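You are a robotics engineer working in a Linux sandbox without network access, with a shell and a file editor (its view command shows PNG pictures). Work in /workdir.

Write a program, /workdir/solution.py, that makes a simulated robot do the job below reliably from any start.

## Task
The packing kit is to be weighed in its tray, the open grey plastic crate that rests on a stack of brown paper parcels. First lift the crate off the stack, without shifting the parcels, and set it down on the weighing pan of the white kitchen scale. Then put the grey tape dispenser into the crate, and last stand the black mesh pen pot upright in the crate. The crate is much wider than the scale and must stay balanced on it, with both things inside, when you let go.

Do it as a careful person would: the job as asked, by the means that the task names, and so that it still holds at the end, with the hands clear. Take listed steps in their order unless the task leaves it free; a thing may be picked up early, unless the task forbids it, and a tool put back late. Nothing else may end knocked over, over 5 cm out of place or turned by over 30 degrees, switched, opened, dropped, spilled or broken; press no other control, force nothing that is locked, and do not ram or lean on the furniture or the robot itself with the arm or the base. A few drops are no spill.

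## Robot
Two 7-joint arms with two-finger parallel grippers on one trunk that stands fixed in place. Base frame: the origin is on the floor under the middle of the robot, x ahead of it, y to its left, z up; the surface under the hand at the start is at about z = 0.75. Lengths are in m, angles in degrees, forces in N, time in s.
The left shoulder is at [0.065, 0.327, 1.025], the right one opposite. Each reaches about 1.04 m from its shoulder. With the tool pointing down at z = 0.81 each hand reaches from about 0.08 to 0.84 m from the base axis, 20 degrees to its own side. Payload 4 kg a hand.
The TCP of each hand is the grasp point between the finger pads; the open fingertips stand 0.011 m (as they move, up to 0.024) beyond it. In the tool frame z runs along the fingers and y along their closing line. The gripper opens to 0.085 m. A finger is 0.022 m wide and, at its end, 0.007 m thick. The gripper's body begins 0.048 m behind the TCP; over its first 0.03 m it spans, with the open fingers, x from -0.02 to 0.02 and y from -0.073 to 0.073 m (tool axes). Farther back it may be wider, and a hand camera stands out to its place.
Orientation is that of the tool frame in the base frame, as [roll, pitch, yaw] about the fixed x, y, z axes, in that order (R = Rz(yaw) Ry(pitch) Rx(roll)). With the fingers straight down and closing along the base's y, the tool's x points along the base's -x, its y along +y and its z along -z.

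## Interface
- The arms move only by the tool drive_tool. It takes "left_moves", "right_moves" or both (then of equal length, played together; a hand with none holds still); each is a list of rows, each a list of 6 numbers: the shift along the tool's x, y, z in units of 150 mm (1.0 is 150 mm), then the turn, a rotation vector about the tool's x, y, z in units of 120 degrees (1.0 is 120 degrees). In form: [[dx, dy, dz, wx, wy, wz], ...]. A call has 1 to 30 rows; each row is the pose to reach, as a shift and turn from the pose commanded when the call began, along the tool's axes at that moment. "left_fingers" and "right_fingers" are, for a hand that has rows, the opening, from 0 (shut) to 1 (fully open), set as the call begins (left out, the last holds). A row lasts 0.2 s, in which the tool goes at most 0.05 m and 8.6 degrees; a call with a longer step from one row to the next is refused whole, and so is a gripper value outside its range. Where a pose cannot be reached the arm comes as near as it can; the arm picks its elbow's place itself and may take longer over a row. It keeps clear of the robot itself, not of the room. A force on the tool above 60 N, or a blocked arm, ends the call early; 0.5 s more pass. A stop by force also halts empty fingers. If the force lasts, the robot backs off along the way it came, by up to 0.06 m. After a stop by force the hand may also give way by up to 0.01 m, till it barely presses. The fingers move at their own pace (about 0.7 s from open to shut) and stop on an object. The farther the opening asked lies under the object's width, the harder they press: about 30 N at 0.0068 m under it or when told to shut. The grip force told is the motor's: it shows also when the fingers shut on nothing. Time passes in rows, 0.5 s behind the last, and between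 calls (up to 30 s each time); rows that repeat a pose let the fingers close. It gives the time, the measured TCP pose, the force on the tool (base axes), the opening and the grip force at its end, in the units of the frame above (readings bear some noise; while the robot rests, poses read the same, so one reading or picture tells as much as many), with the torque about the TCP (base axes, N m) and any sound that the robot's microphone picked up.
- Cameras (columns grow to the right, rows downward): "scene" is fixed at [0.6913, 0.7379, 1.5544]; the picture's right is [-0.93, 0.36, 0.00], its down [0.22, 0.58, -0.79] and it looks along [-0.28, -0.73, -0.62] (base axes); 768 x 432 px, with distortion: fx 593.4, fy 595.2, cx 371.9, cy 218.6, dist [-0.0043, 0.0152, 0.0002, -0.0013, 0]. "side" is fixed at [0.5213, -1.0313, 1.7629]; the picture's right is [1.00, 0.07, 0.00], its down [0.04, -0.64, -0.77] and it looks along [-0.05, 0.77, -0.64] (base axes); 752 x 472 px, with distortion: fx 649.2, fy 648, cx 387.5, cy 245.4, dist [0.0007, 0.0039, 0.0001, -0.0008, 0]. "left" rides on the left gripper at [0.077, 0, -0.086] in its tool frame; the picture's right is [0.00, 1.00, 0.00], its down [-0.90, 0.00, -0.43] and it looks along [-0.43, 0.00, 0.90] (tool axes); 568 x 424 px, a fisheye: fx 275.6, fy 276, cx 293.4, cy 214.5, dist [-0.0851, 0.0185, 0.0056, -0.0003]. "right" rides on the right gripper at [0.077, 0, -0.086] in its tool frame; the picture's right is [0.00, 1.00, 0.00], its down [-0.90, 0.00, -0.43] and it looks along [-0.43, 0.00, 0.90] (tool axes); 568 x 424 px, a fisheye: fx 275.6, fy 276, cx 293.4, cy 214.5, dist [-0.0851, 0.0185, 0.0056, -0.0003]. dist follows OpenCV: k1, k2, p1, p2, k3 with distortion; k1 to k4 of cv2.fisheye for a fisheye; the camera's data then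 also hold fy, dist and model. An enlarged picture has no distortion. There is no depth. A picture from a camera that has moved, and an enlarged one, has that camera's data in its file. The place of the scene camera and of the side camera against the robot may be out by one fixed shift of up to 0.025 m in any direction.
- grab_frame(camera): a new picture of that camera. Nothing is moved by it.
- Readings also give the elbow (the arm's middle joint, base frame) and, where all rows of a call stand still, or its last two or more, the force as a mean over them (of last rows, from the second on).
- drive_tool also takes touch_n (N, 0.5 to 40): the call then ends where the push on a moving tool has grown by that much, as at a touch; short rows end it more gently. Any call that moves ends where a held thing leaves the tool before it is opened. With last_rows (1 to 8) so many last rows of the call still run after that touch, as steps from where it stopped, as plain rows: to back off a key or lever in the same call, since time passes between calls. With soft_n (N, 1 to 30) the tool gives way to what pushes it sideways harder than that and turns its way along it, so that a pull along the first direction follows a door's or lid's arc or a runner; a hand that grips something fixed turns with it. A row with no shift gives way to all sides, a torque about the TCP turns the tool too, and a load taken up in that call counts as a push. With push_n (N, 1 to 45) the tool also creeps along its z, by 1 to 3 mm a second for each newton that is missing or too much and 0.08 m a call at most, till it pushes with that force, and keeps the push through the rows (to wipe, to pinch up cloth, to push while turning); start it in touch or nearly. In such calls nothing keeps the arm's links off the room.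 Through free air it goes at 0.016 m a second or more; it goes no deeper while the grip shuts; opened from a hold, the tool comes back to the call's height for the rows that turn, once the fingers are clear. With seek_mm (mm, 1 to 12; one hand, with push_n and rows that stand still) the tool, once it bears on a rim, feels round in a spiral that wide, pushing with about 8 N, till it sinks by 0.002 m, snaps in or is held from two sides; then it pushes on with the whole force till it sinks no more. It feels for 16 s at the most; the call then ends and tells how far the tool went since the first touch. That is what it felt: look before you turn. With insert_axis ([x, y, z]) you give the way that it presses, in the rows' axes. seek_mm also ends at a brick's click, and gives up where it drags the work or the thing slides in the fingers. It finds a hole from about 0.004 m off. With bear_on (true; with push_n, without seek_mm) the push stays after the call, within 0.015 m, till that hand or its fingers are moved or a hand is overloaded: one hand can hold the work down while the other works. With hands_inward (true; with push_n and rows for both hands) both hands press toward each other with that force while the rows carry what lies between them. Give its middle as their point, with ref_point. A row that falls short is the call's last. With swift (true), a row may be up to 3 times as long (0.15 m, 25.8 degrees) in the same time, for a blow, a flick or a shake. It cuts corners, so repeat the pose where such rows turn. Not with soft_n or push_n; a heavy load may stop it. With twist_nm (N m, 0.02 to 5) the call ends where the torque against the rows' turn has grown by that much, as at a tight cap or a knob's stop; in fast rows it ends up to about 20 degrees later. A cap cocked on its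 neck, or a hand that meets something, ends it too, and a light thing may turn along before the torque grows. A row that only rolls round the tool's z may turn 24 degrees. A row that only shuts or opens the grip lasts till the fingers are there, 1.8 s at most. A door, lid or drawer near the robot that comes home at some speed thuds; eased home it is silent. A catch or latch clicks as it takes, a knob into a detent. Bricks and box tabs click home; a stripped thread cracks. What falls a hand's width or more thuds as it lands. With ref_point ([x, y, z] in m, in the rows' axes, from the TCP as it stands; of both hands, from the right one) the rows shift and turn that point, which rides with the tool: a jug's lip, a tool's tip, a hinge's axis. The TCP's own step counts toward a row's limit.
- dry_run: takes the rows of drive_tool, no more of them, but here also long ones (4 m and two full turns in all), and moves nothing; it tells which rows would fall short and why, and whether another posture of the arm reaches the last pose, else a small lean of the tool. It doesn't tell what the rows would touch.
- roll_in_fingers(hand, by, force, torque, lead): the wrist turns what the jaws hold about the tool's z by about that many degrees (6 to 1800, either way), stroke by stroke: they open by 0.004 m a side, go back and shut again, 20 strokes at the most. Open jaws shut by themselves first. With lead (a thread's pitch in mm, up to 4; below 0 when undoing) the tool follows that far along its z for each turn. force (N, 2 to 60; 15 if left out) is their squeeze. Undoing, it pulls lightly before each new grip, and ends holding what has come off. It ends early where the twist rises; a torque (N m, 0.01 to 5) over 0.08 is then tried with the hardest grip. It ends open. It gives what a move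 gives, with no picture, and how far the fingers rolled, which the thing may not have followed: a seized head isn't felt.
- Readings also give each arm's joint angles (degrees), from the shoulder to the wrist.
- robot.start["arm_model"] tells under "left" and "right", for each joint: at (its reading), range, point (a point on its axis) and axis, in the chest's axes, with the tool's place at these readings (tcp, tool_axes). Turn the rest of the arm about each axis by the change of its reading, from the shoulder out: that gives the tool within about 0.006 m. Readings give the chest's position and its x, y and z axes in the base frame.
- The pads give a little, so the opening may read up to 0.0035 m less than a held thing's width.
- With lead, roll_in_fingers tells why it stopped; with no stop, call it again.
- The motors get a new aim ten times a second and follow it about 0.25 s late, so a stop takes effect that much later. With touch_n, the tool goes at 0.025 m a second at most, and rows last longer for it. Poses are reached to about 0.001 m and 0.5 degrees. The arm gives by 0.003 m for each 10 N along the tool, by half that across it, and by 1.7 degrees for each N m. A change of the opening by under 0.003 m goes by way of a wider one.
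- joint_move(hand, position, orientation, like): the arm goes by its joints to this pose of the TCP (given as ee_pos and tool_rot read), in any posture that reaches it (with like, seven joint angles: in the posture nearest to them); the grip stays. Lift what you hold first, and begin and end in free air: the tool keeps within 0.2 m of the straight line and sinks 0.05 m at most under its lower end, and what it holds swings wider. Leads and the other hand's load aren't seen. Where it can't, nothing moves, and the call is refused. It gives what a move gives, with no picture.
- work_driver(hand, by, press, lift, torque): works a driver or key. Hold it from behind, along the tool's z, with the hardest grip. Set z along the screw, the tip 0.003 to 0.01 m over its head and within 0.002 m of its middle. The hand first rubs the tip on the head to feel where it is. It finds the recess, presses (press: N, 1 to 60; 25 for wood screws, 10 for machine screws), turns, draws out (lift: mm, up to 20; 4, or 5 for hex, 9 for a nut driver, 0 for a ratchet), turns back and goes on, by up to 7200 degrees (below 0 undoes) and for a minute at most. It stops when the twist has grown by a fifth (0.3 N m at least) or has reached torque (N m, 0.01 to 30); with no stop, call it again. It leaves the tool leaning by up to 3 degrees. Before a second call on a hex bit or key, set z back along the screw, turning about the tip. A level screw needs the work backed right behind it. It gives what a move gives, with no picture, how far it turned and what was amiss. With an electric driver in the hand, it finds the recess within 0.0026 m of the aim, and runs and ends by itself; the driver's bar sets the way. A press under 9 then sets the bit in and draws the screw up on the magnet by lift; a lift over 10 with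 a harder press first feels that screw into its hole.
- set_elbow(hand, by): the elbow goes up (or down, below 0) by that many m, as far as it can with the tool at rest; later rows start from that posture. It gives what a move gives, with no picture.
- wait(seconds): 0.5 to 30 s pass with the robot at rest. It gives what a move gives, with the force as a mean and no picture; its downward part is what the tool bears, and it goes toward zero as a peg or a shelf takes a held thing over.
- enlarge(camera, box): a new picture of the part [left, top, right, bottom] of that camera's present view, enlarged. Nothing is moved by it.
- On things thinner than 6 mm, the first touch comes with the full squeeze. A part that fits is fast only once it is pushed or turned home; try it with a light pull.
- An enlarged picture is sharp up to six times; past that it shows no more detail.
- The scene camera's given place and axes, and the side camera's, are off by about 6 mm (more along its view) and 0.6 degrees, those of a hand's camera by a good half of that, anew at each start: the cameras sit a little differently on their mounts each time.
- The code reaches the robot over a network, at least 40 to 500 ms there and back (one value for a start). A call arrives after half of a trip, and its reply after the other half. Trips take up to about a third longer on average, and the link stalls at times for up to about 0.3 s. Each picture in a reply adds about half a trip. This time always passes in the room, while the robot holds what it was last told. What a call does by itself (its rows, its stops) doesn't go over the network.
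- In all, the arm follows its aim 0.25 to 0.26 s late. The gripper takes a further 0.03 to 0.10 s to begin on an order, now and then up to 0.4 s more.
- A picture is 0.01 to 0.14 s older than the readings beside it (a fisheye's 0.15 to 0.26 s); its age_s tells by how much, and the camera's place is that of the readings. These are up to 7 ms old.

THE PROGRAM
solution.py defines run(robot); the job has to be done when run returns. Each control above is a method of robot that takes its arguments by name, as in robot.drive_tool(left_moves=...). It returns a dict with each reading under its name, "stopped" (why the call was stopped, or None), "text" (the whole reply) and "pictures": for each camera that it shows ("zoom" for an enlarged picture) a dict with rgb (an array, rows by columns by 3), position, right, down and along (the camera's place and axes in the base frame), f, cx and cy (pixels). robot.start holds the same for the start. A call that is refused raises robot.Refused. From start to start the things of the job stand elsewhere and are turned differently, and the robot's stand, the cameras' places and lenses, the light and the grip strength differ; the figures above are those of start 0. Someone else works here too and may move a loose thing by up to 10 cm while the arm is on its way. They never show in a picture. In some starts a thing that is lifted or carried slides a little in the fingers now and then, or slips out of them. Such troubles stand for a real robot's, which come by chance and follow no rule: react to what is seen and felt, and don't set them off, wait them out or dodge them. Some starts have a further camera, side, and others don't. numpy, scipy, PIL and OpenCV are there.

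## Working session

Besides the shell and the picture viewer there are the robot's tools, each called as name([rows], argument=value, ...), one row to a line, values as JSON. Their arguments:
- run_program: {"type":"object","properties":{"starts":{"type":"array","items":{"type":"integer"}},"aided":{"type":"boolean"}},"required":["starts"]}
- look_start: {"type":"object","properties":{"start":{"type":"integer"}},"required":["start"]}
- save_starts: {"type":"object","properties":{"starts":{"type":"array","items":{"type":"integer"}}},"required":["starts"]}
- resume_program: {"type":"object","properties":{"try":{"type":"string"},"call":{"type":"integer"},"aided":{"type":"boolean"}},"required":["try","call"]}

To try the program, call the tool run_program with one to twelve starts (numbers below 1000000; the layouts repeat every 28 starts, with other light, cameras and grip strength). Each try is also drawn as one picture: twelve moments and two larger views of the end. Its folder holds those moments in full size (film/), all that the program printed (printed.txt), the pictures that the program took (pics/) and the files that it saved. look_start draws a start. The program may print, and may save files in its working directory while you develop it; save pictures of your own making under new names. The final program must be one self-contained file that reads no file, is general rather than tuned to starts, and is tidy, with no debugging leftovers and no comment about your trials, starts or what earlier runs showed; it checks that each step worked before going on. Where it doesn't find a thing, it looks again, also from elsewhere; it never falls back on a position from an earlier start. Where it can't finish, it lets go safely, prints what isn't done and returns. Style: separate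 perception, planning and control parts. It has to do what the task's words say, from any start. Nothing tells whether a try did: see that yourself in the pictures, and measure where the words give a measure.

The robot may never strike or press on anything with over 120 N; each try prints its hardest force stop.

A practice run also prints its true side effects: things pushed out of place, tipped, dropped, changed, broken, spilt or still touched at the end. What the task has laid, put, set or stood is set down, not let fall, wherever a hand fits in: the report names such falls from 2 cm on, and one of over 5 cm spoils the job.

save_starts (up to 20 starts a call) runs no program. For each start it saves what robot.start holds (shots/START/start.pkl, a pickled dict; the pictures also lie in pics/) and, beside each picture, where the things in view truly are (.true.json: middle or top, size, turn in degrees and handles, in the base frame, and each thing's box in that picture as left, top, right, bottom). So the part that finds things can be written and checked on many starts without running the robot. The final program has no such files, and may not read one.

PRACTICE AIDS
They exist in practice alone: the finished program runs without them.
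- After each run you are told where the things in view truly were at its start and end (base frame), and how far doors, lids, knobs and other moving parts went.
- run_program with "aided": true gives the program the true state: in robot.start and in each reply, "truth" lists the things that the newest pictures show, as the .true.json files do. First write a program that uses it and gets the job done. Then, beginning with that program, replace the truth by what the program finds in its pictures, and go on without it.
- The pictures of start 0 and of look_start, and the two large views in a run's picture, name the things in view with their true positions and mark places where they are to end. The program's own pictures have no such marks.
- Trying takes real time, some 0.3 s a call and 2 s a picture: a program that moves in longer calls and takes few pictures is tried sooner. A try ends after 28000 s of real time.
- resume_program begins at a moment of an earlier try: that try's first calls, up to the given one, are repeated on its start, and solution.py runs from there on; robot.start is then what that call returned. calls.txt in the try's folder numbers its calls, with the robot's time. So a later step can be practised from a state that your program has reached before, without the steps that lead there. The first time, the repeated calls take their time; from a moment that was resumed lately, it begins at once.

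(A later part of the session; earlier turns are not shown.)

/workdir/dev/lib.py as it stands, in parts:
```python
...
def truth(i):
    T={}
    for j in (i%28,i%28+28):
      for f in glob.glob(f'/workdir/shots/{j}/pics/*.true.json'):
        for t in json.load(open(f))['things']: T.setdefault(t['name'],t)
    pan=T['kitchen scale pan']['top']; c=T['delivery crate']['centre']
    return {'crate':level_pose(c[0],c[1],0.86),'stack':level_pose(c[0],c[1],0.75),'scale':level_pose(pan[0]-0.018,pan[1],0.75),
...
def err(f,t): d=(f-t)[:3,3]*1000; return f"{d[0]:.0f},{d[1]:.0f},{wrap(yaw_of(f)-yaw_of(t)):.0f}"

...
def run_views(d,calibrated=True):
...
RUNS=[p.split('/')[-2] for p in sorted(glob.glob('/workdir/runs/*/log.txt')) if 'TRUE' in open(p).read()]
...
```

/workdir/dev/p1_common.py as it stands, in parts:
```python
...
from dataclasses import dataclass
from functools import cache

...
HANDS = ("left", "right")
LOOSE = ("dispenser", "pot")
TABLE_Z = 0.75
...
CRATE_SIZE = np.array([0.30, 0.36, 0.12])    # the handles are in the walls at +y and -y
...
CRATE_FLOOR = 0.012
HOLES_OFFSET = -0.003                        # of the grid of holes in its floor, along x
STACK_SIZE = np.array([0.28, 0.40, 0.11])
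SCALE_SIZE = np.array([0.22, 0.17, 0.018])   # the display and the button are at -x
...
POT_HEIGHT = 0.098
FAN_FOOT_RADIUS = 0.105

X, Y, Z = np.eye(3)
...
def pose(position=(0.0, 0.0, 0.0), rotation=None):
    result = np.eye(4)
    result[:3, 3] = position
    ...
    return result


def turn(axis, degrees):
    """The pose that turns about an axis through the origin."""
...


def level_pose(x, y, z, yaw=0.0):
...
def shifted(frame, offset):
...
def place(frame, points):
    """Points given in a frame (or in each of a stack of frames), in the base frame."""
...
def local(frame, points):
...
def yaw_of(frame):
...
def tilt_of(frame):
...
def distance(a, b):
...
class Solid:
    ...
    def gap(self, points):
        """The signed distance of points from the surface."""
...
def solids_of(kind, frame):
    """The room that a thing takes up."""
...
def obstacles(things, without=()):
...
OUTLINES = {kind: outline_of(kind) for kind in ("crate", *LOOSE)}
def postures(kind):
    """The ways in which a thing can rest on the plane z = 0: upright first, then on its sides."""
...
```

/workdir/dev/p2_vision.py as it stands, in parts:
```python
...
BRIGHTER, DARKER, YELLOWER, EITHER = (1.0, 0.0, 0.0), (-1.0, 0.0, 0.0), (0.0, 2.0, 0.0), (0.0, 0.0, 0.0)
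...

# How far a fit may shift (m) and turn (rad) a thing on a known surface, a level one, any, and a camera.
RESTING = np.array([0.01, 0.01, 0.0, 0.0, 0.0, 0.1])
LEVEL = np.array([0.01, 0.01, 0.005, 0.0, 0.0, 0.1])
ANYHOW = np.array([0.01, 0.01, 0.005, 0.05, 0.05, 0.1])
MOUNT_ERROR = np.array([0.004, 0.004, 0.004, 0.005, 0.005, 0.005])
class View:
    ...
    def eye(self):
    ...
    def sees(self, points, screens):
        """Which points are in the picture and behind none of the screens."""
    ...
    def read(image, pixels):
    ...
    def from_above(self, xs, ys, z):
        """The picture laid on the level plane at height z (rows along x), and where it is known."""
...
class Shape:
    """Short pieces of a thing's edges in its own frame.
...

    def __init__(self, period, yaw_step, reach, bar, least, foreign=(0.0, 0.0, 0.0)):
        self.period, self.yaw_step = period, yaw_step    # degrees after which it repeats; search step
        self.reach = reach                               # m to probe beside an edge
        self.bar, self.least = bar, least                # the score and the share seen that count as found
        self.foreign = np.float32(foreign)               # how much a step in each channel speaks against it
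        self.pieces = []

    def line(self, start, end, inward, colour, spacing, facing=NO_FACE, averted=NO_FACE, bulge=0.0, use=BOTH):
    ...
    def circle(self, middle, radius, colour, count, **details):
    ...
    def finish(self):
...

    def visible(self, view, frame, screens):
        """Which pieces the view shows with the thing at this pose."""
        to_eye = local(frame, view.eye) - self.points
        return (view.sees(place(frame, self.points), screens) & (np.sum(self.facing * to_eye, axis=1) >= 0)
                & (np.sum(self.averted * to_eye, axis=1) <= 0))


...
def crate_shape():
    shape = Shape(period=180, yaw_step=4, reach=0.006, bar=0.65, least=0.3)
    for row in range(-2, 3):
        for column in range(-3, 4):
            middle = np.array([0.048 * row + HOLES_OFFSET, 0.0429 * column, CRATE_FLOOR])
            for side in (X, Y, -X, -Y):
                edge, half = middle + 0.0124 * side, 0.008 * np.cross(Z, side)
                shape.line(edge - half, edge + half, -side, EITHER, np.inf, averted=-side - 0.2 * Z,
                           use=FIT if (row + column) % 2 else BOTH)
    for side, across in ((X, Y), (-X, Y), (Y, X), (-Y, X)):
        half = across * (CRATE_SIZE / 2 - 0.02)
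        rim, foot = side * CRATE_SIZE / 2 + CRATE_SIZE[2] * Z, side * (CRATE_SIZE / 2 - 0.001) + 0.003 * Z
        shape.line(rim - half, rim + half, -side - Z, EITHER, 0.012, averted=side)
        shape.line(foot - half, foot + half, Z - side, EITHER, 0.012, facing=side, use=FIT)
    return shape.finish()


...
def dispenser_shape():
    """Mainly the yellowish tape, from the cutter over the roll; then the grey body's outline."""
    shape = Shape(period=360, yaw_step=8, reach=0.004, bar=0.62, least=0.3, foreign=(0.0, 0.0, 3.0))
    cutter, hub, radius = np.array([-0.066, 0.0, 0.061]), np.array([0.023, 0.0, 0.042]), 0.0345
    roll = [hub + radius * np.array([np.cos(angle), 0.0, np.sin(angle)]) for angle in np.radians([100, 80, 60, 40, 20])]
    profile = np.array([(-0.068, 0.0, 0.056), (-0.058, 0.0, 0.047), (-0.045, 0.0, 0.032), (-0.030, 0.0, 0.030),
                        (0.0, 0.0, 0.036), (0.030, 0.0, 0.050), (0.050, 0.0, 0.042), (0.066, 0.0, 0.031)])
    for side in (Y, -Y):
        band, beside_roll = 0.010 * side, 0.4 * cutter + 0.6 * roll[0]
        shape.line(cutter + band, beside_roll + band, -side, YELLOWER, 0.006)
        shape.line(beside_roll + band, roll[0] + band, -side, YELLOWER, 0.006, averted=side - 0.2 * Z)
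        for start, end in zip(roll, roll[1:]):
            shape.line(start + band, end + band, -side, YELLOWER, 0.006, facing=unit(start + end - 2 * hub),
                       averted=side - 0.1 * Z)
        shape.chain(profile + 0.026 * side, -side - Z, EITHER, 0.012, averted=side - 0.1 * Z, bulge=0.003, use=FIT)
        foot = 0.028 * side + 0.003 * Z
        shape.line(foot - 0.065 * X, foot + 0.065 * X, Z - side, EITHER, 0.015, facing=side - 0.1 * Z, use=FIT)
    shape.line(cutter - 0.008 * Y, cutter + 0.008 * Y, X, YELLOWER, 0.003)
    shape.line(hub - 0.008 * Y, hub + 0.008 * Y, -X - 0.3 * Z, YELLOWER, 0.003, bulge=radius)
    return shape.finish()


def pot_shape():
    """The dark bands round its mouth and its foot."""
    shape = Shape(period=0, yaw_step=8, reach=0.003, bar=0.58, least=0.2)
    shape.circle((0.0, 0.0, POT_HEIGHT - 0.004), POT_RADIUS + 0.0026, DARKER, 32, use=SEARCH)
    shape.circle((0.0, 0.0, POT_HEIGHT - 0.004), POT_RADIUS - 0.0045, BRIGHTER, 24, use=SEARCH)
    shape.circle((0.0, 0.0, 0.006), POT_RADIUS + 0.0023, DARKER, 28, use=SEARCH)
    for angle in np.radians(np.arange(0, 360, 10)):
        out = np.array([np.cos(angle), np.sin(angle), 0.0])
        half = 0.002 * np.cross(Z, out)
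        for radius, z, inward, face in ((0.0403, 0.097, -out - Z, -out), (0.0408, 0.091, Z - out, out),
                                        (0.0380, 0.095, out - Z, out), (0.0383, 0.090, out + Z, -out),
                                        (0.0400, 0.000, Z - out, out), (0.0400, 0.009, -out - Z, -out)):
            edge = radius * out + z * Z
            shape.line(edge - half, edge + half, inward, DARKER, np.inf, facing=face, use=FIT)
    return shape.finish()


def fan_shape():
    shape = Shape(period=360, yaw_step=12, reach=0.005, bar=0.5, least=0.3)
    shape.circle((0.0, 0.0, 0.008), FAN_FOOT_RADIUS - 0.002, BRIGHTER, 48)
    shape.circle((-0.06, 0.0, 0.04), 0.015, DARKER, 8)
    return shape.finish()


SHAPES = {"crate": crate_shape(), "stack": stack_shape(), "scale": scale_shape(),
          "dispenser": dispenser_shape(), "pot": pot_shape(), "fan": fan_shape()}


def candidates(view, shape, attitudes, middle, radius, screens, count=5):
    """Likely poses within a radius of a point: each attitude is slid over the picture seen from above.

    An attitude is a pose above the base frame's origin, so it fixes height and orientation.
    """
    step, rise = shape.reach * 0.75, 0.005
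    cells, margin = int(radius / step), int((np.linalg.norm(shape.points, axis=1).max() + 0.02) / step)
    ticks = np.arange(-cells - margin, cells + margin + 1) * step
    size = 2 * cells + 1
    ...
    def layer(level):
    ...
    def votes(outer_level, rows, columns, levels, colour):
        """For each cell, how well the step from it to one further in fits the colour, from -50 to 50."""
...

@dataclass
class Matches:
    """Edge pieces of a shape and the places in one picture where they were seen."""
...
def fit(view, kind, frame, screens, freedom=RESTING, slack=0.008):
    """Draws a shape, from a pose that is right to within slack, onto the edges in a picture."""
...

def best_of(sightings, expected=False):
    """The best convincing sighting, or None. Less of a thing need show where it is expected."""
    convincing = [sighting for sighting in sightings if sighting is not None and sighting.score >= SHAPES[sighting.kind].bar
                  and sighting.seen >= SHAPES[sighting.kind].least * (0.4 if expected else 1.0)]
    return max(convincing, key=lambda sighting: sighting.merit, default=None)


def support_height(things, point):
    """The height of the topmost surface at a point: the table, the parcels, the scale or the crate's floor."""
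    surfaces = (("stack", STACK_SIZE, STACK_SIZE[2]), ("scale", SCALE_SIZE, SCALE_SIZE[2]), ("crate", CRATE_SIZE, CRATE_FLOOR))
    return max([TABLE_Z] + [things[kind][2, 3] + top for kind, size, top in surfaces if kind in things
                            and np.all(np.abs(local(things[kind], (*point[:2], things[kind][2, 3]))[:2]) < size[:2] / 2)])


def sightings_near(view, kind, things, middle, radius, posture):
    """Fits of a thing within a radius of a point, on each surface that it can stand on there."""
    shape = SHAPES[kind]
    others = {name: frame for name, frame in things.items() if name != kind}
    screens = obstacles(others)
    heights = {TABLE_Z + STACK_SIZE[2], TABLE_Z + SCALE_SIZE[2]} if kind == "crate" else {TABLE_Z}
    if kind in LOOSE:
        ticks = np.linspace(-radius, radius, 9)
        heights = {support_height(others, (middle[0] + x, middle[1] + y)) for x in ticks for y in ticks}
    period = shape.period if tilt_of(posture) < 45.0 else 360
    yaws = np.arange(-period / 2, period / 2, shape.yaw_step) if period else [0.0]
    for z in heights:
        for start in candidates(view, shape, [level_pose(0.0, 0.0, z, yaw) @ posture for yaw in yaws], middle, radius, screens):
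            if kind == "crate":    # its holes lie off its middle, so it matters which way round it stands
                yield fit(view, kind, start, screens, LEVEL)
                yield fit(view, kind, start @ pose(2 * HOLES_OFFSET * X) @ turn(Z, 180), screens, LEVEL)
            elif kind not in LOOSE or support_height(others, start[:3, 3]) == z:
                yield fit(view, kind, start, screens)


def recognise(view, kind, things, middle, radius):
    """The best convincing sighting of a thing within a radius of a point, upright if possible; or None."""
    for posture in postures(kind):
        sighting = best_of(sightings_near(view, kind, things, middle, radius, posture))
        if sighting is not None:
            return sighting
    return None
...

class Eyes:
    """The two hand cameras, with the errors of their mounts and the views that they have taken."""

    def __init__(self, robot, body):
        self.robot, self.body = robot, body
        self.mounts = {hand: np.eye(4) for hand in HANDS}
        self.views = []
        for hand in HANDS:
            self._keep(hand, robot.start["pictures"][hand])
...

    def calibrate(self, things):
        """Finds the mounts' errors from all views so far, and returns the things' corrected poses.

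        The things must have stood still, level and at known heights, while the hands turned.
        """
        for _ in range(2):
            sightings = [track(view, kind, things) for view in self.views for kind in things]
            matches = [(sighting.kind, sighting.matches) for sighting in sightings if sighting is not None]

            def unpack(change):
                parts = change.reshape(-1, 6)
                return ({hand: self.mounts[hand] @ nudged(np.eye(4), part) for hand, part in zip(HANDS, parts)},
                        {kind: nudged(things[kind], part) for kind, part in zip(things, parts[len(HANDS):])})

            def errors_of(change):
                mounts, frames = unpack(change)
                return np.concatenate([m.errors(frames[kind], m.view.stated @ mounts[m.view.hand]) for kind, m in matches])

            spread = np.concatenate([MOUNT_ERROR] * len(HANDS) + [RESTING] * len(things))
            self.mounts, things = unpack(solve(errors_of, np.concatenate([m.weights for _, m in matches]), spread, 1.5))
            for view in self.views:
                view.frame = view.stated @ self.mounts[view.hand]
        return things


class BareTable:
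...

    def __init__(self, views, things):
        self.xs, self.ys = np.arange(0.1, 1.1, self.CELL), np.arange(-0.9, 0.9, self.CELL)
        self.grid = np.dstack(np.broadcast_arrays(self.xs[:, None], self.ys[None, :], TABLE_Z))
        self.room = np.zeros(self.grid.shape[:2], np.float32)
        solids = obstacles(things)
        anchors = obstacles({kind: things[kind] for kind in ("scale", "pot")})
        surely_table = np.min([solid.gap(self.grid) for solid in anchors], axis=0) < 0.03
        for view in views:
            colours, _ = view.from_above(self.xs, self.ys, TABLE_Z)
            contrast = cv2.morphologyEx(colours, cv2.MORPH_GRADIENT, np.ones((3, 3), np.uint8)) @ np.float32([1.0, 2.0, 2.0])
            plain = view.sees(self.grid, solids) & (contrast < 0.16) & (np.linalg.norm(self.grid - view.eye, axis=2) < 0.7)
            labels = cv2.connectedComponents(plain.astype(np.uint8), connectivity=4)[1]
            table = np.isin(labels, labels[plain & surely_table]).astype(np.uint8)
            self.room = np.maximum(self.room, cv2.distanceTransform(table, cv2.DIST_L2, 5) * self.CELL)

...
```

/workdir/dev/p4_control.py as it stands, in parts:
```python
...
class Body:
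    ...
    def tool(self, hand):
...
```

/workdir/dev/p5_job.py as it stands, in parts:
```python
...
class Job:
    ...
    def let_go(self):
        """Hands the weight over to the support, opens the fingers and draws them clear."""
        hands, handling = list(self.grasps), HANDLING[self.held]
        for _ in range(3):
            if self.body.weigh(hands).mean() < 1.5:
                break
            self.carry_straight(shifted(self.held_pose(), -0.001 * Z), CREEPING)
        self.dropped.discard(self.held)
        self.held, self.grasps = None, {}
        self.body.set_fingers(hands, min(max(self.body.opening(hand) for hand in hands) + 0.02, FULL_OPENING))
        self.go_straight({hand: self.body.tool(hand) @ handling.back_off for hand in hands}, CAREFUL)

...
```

```bash
cd /workdir/dev; python3 - <<'EOF'
p='/workdir/dev/p2_vision.py'; s=open(p).read()
def rep(a,b):
    global s
    assert a in s,a
    s=s.replace(a,b)
def swap(a,b,new):
    global s
    s=s[:s.index(a)]+new+s[s.index(b):]
rep('''# How far a fit may shift (m) and turn (rad) a thing on a known surface, a level one, any, and a camera.''','''# How far a fit may shift (m) and turn (rad) a thing on a known surface, any other thing, and a camera.''')
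rep("LEVEL = np.array([0.01, 0.01, 0.005, 0.0, 0.0, 0.1])\n","")
rep('''    def __init__(self, period, yaw_step, reach, bar, least, foreign=(0.0, 0.0, 0.0)):
        self.period, self.yaw_step = period, yaw_step    # degrees after which it repeats; search step
''','''    def __init__(self, span, yaw_step, reach, bar, least, foreign=(0.0, 0.0, 0.0)):
        self.span, self.yaw_step = span, yaw_step        # the degrees of yaw to search, and the step
''')
rep('''    def visible(self, view, frame, screens):
        """Which pieces the view shows with the thing at this pose."""
        to_eye = local(frame, view.eye) - self.points
        return (view.sees(place(frame, self.points), screens) & (np.sum(self.facing * to_eye, axis=1) >= 0)
                & (np.sum(self.averted * to_eye, axis=1) <= 0))
''','''    def exposed(self, eye):
        """Which pieces are edges for an eye at this point of the own frame."""
        to_eye = eye - self.points
        return (np.sum(self.facing * to_eye, axis=1) >= 0) & (np.sum(self.averted * to_eye, axis=1) <= 0)

    def visible(self, view, frame, screens):
        """Which pieces the view shows with the thing at this pose."""
        return view.sees(place(frame, self.points), screens) & self.exposed(local(frame, view.eye))
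''')
s=s.replace("Shape(period=","Shape(span=")
rep("Shape(span=180, yaw_step=4, reach=0.006, bar=0.6, least=0.08)","Shape(span=12, yaw_step=3, reach=0.006, bar=0.65, least=0.08)")
rep("bar=0.65, least=0.3)","bar=0.62, least=0.25)")
rep("bar=0.58, least=0.2)","bar=0.62, least=0.2)")
rep("bar=0.62, least=0.3, foreign","bar=0.66, least=0.3, foreign")
swap('def fan_shape','SHAPES = {','''def fan_shape():
    """The front of its white foot, and the dial on that."""
    shape = Shape(span=360, yaw_step=10, reach=0.005, bar=0.58, least=0.45, foreign=(0.0, 0.5, 0.5))
    rim = [(FAN_FOOT_RADIUS * np.cos(angle), FAN_FOOT_RADIUS * np.sin(angle), 0.011)
           for angle in np.radians(np.arange(75, 286, 7.5))]
    for start, end in zip(rim, rim[1:]):
        shape.line(start, end, np.cross(Z, np.subtract(end, start)), BRIGHTER, np.inf)
    shape.circle((-0.059, 0.0, 0.044), 0.015, DARKER, 12)
    return shape.finish()


''')
swap('def candidates','@dataclass\nclass Matches','''class Ballot:
    """A picture seen from above round a point, on which a shape's edge pieces vote for its place."""

    RISE = 0.005    # from one level plane to the next

    def __init__(self, view, shape, middle, radius, screens):
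        self.view, self.shape, self.screens = view, shape, screens
        self.middle = np.array([middle[0], middle[1], 0.0])
        self.narrow = radius < 0.3 * np.linalg.norm(view.eye - middle)
        self.step = 0.75 * shape.reach
        self.cells = int(radius / self.step)
        self.margin = int((np.linalg.norm(shape.points, axis=1).max() + 0.02) / self.step)
        self.layer, self.votes = lru_cache(40)(self._layer), lru_cache(400)(self._votes)

    def _layer(self, level):
        ticks = np.arange(-self.cells - self.margin, self.cells + self.margin + 1) * self.step
        colours, known = self.view.from_above(self.middle[0] + ticks, self.middle[1] + ticks, level * self.RISE)
        return np.where(known[..., None], colours, np.float32(np.nan))

    def _votes(self, level, rows, columns, levels, colour):
        """For each cell, how well the step from it to one further in fits the colour, from -50 to 50."""
        steps = np.roll(self.layer(level + levels), (-rows, -columns), axis=(0, 1)) - self.layer(level)
        if any(colour):
            vote = steps @ np.float32(colour) - np.abs(steps) @ self.shape.foreign
        else:
            vote = np.abs(steps) @ np.float32([1.0, 1.0, 0.0]) - 0.1
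        return np.nan_to_num(np.clip(250.0 * vote, -50.0, 50.0)).astype(np.int8)

    def _tally(self, attitude):
        shape, size = self.shape, 2 * self.cells + 1
        if self.narrow:
            voting = shape.searched & shape.visible(self.view, shifted(attitude, self.middle), self.screens)
        else:
            voting = shape.searched & shape.exposed(local(attitude, attitude[:3, 3] + Z))
        outer, inner = (np.round(place(attitude, (shape.points + way * shape.reach * shape.inward)[voting])
                                 / (self.step, self.step, self.RISE)).astype(int) for way in (-1, 1))
        total = np.full((size, size), -7 * voting.sum(), np.int16)
        for (row, column, level), inward, colour in zip((outer + (self.margin, self.margin, 0)).tolist(),
                                                        (inner - outer).tolist(), shape.colour[voting].tolist()):
            total += self.votes(level, *inward, tuple(colour))[row:row + size, column:column + size]
        return total

    def winners(self, attitudes, count):
        """The likeliest poses. An attitude is a pose above the origin, so it fixes height and orientation."""
        tallies = np.array([self._tally(attitude) for attitude in attitudes])
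        best = tallies.max(axis=0)
        peaks = np.argwhere((best >= cv2.dilate(best, np.ones((7, 7), np.uint8))) & (best > 0))
        return [shifted(attitudes[tallies[:, row, column].argmax()],
                        self.middle + self.step * np.array([row - self.cells, column - self.cells, 0.0]))
                for row, column in peaks[np.argsort(-best[tuple(peaks.T)])[:count]]]


''')
swap('def best_of','class Eyes','''def best_of(sightings, expected=False):
    """The best convincing sighting, or None. Less will do for a thing that is where it is expected."""
    def convincing(sighting):
        shape = SHAPES[sighting.kind]
        bar, least = (0.72 * shape.bar, 0.4 * shape.least) if expected else (shape.bar, shape.least)
        return sighting.score >= bar and sighting.seen >= least

    return max(filter(convincing, filter(None, sightings)), key=lambda sighting: sighting.merit, default=None)


def support_height(things, point):
    """The height of the topmost surface at a point: the table, the parcels, the scale or the crate's floor."""
    heights = [TABLE_Z]
    for kind, size, top in (("stack", STACK_SIZE, STACK_SIZE[2]), ("scale", SCALE_SIZE, SCALE_SIZE[2]),
                            ("crate", CRATE_SIZE, CRATE_FLOOR)):
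        if kind in things:
            frame = things[kind]
            if np.all(np.abs(local(frame, (point[0], point[1], frame[2, 3]))[:2]) < size[:2] / 2):
                heights.append(frame[2, 3] + top)
    return max(heights)


def level_attitudes(kind, others, about, radius, fallen):
    """Groups of attitudes in which a thing can rest on the surfaces near a pose."""
    shape = SHAPES[kind]
    heights = {TABLE_Z + STACK_SIZE[2], TABLE_Z + SCALE_SIZE[2]} if kind == "crate" else {TABLE_Z}
    if kind in LOOSE:
        ticks = np.linspace(-radius, radius, 9)
        heights = {support_height(others, about[:2, 3] + (x, y)) for x in ticks for y in ticks}
    for z in heights:
        for index, posture in enumerate(postures(kind)[:None if fallen else 1]):
            span = 360 if index else shape.span
            yaws = yaw_of(about) + np.arange(-span / 2, span / 2 + 1, shape.yaw_step)
            for group in np.array_split(yaws, 2 if span == 360 else 1):
                yield [level_pose(0.0, 0.0, z, yaw) @ posture for yaw in group]


def tilted_attitudes(about):
    """Groups of attitudes in which the crate can lean on something, or hang, after it has slipped."""
    for z in np.arange(TABLE_Z + 0.015, TABLE_Z + STACK_SIZE[2] + 0.04, 0.015):
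        yield [level_pose(0.0, 0.0, z, yaw_of(about) + yaw) @ turn(X, roll) @ turn(Y, pitch)
               for yaw in (-6, 0, 6) for roll in range(-24, 25, 6) for pitch in (-7, 0, 7)]


def sightings_near(view, kind, things, about, radius, fallen=False):
    """Fits of a thing within a radius of a pose; if it may have fallen, in other postures as well."""
    others = {name: frame for name, frame in things.items() if name != kind}
    screens = obstacles(others)
    ballot = Ballot(view, SHAPES[kind], about[:3, 3], radius, screens)
    for group in level_attitudes(kind, others, about, radius, fallen):
        for start in ballot.winners(group, 4):
            middle, underside = place(start, OUTLINES.get(kind, np.zeros((1, 3)))[:, :3]).T[[0, 1]].mean(axis=1), None
            if kind not in LOOSE or rests_on_support(kind, start, others):
                yield fit(view, kind, start, screens)
    if fallen and kind == "crate":
        for group in tilted_attitudes(about):
            for start in ballot.winners(group, 2):
                yield fit(view, kind, fit(view, kind, start, screens, ANYHOW).frame, screens, ANYHOW)


def rests_on_support(kind, frame, others):
    outline = place(frame, OUTLINES[kind][:, :3])
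    return abs(outline[:, 2].min() - support_height(others, outline.mean(axis=0))) < 0.005


def recognise(view, kind, things, about, radius, fallen=False):
    return best_of(sightings_near(view, kind, things, about, radius, fallen))


def track(view, kind, things, held=False):
    """The sighting of a thing at about its known pose, or None."""
    frame, screens = things[kind], obstacles(things, without=(kind,))
    attitudes = [turn(Z, yaw) @ shifted(frame, -frame[:3, 3] * (1, 1, 0)) for yaw in (0, -4, 4)]
    starts = [frame, *Ballot(view, SHAPES[kind], frame[:3, 3], 0.02, screens).winners(attitudes, 2)]
    sightings = [fit(view, kind, start, screens, ANYHOW if held else RESTING) for start in starts]
    if kind == "crate" and not held:
        leaning = fit(view, kind, frame, screens, ANYHOW)
        if tilt_of(leaning.frame) > LEVEL_WITHIN:
            sightings.append(leaning)
    return best_of(sightings, expected=True)


def right_way_round(views, things):
    """The crate's pose or its twin turned by half, whichever the views bear out: its holes lie off its middle."""
    screens = obstacles(things, without=("crate",))
    twins = things["crate"], things["crate"] @ pose(2 * HOLES_OFFSET * X) @ turn(Z, 180)
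    return max(twins, key=lambda frame: sum(fit(view, "crate", frame, screens, slack=0.002).seen for view in views))


''')
rep('''            middle, underside = place(start, OUTLINES.get(kind, np.zeros((1, 3)))[:, :3]).T[[0, 1]].mean(axis=1), None
''','')
rep("        for _ in range(2):\n            sightings = [track","        for _ in range(3):\n            sightings = [track")
rep('''            matches = [(sighting.kind, sighting.matches) for sighting in sightings if sighting is not None]
''','''            matches = [(sighting.kind, sighting.matches) for sighting in filter(None, sightings)
                       if distance(sighting.frame, things[sighting.kind]) < 0.02]
            if not matches:
                break
''')
rep('''    def calibrate(self, things):''','''    def forget(self):
        """Drops all views but the latest, once they no longer show how things stand."""
        del self.views[:-1]

    def calibrate(self, things):''')
rep('''    def __init__(self, views, things):''','''    def __init__(self, views, things, anchor):
        """Only plain surface that joins the anchor, a thing known to stand on the table, counts as table."""''')
rep('''        anchors = obstacles({kind: things[kind] for kind in ("scale", "pot")})
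        surely_table = np.min([solid.gap(self.grid) for solid in anchors], axis=0) < 0.03
''','''        surely_table = solids_of(anchor, things[anchor])[0].gap(self.grid) < 0.03
''')
open(p,'w').write(s)
p='/workdir/dev/p1_common.py'; s=open(p).read()
rep("from functools import cache","from functools import lru_cache")
rep("FAN_FOOT_RADIUS = 0.105\n","FAN_FOOT_RADIUS = 0.106\nLEVEL_WITHIN = 3.0                           # degrees\n")
open(p,'w').write(s)
EOF
cat > t_survey.py <<'EOF'
exec(open('/workdir/dev/lib.py').read())
cv2.setNumThreads(1)
class B: pass
for d in sys.argv[1:] or RUNS:
    V=run_views(d,False); T=truth(int(d.split('start')[1])); t0=time.time()
    hover=[v for v in V if v.call>6 and 'crate' in v.true and distance(v.true['crate'],T['crate'])<0.002 and distance(v.frame,T['crate'])<0.33 and abs(v.tool[1,3]-T['crate'][1,3])>0.16][:1]
    V=V[:4]; things={}; out=[]
    for k in ('crate','scale','stack'):
        b=best_of([recognise(v,k,things,*((things['crate'],0.04) if k=='stack' else (pose(v.eye+0.15*v.frame[:3,2]),0.5))) for v in V[:2 if k!='stack' else 4]])
        if b: things[k]=b.frame; out.append(f'{k} {b.score:.2f}/{b.seen:.2f}')
    E=Eyes.__new__(Eyes); E.views=V; E.mounts={h:np.eye(4) for h in HANDS}
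    things=E.calibrate(things); scr=obstacles(things,without=('crate',))
    tw=[sum(fit(v,'crate',f,scr,slack=0.002).seen for v in V) for f in (things['crate'],things['crate'] @ pose(2 * HOLES_OFFSET * X) @ turn(Z, 180))]
    b=best_of([recognise(v,'fan',things,pose(v.eye+0.15*v.frame[:3,2]),0.5) for v in V])
    print(d,out,{k:err(f,T[k]) for k,f in things.items()},np.round(tw,2),b and (err(b.frame,T['fan']),round(float(b.score),2)),f'{time.time()-t0:.0f}s',flush=True)
EOF
python3 t_survey.py
```

```text
008_start12 ['crate 0.94/0.48', 'scale 0.98/0.98', 'stack 0.87/0.17'] {'crate': '0,0,-0', 'scale': '-2,-0,-0', 'stack': '-4,0,0'} [1.25 1.09] ('3,-1,-0', 0.82) 8s
009_start0 ['crate 0.82/0.36', 'scale 0.83/0.83', 'stack 0.91/0.14'] {'crate': '1,1,-0', 'scale': '-2,0,-0', 'stack': '-2,1,0'} [1.43 1.13] ('4,-1,0', 0.85) 7s
009_start1 ['crate 0.89/0.26', 'scale 0.88/0.88', 'stack 0.86/0.13'] {'crate': '-3,2,0', 'scale': '-1,-1,1', 'stack': '-6,-1,1'} [1.08 1.07] ('6,2,1', 0.84) 7s
009_start13 ['crate 0.94/0.30', 'scale 0.96/0.96', 'stack 0.84/0.13'] {'crate': '-0,1,0', 'scale': '-0,1,0', 'stack': '-4,1,1'} [1.18 1.05] ('4,2,1', 0.82) 7s
009_start14 ['crate 0.62/0.31', 'scale 0.98/0.98', 'stack 0.94/0.15'] {'crate': '-1,0,0', 'scale': '0,-1,0', 'stack': '-4,-0,0'} [1.13 0.99] ('6,2,1', 0.84) 7s
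009_start21 ['crate 0.82/0.26', 'scale 0.98/0.98', 'stack 0.93/0.21'] {'crate': '0,0,0', 'scale': '1,-2,0', 'stack': '-2,-1,0'} [1.03 0.96] ('7,-1,1', 0.84) 7sTraceback (most recent call last):
  File "/workdir/dev/t_survey.py", line 9, in <module>
    b=best_of([recognise(v,k,things,*((things['crate'],0.04) if k=='stack' else (pose(v.eye+0.15*v.frame[:3,2]),0.5))) for v in V[:2 if k!='stack' else 4]])
                                       ~~~~~~^^^^^^^^^
KeyError: 'crate'
```

```bash
cd /workdir; ls; ls dev; wc -l dev/p*.py; cat dev/build.sh
```

```text
dev
pics
runs
shots
solution.py
start0
build.sh
calls.py
cam.py
exp1.py
hook.py
lib.py
p1_common.py
p2_vision.py
p3_planning.py
p4_control.py
p5_job.py
rec.py
s1.png
s2.png
sheet.py
summ.py
t_a.py
t_b.py
t_c.py
t_crate.py
t_d.py
t_dims.py
t_disp.py
t_dist.py
t_e.py
t_fan.py
t_mask.py
t_pot.py
t_rec.py
t_start.py
t_survey.py
xlib.py
  215 dev/p1_common.py
  551 dev/p2_vision.py
  316 dev/p3_planning.py
   92 dev/p4_control.py
  401 dev/p5_job.py
 1575 total
#!/bin/bash
# usage: build.sh final|dev|<exp file>
cd /workdir/dev
case $1 in
 final) cat p1_common.py p2_vision.py p3_planning.py p4_control.py p5_job.py > ../solution.py;;
 dev) cat p1_common.py p2_vision.py p3_planning.py p4_control.py p5_job.py hook.py > ../solution.py;;
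 *) cat p1_common.py p4_control.py $1 hook.py > ../solution.py;;
esac
python3 -c "import ast;ast.parse(open('/workdir/solution.py').read())" && wc -l ../solution.py
```

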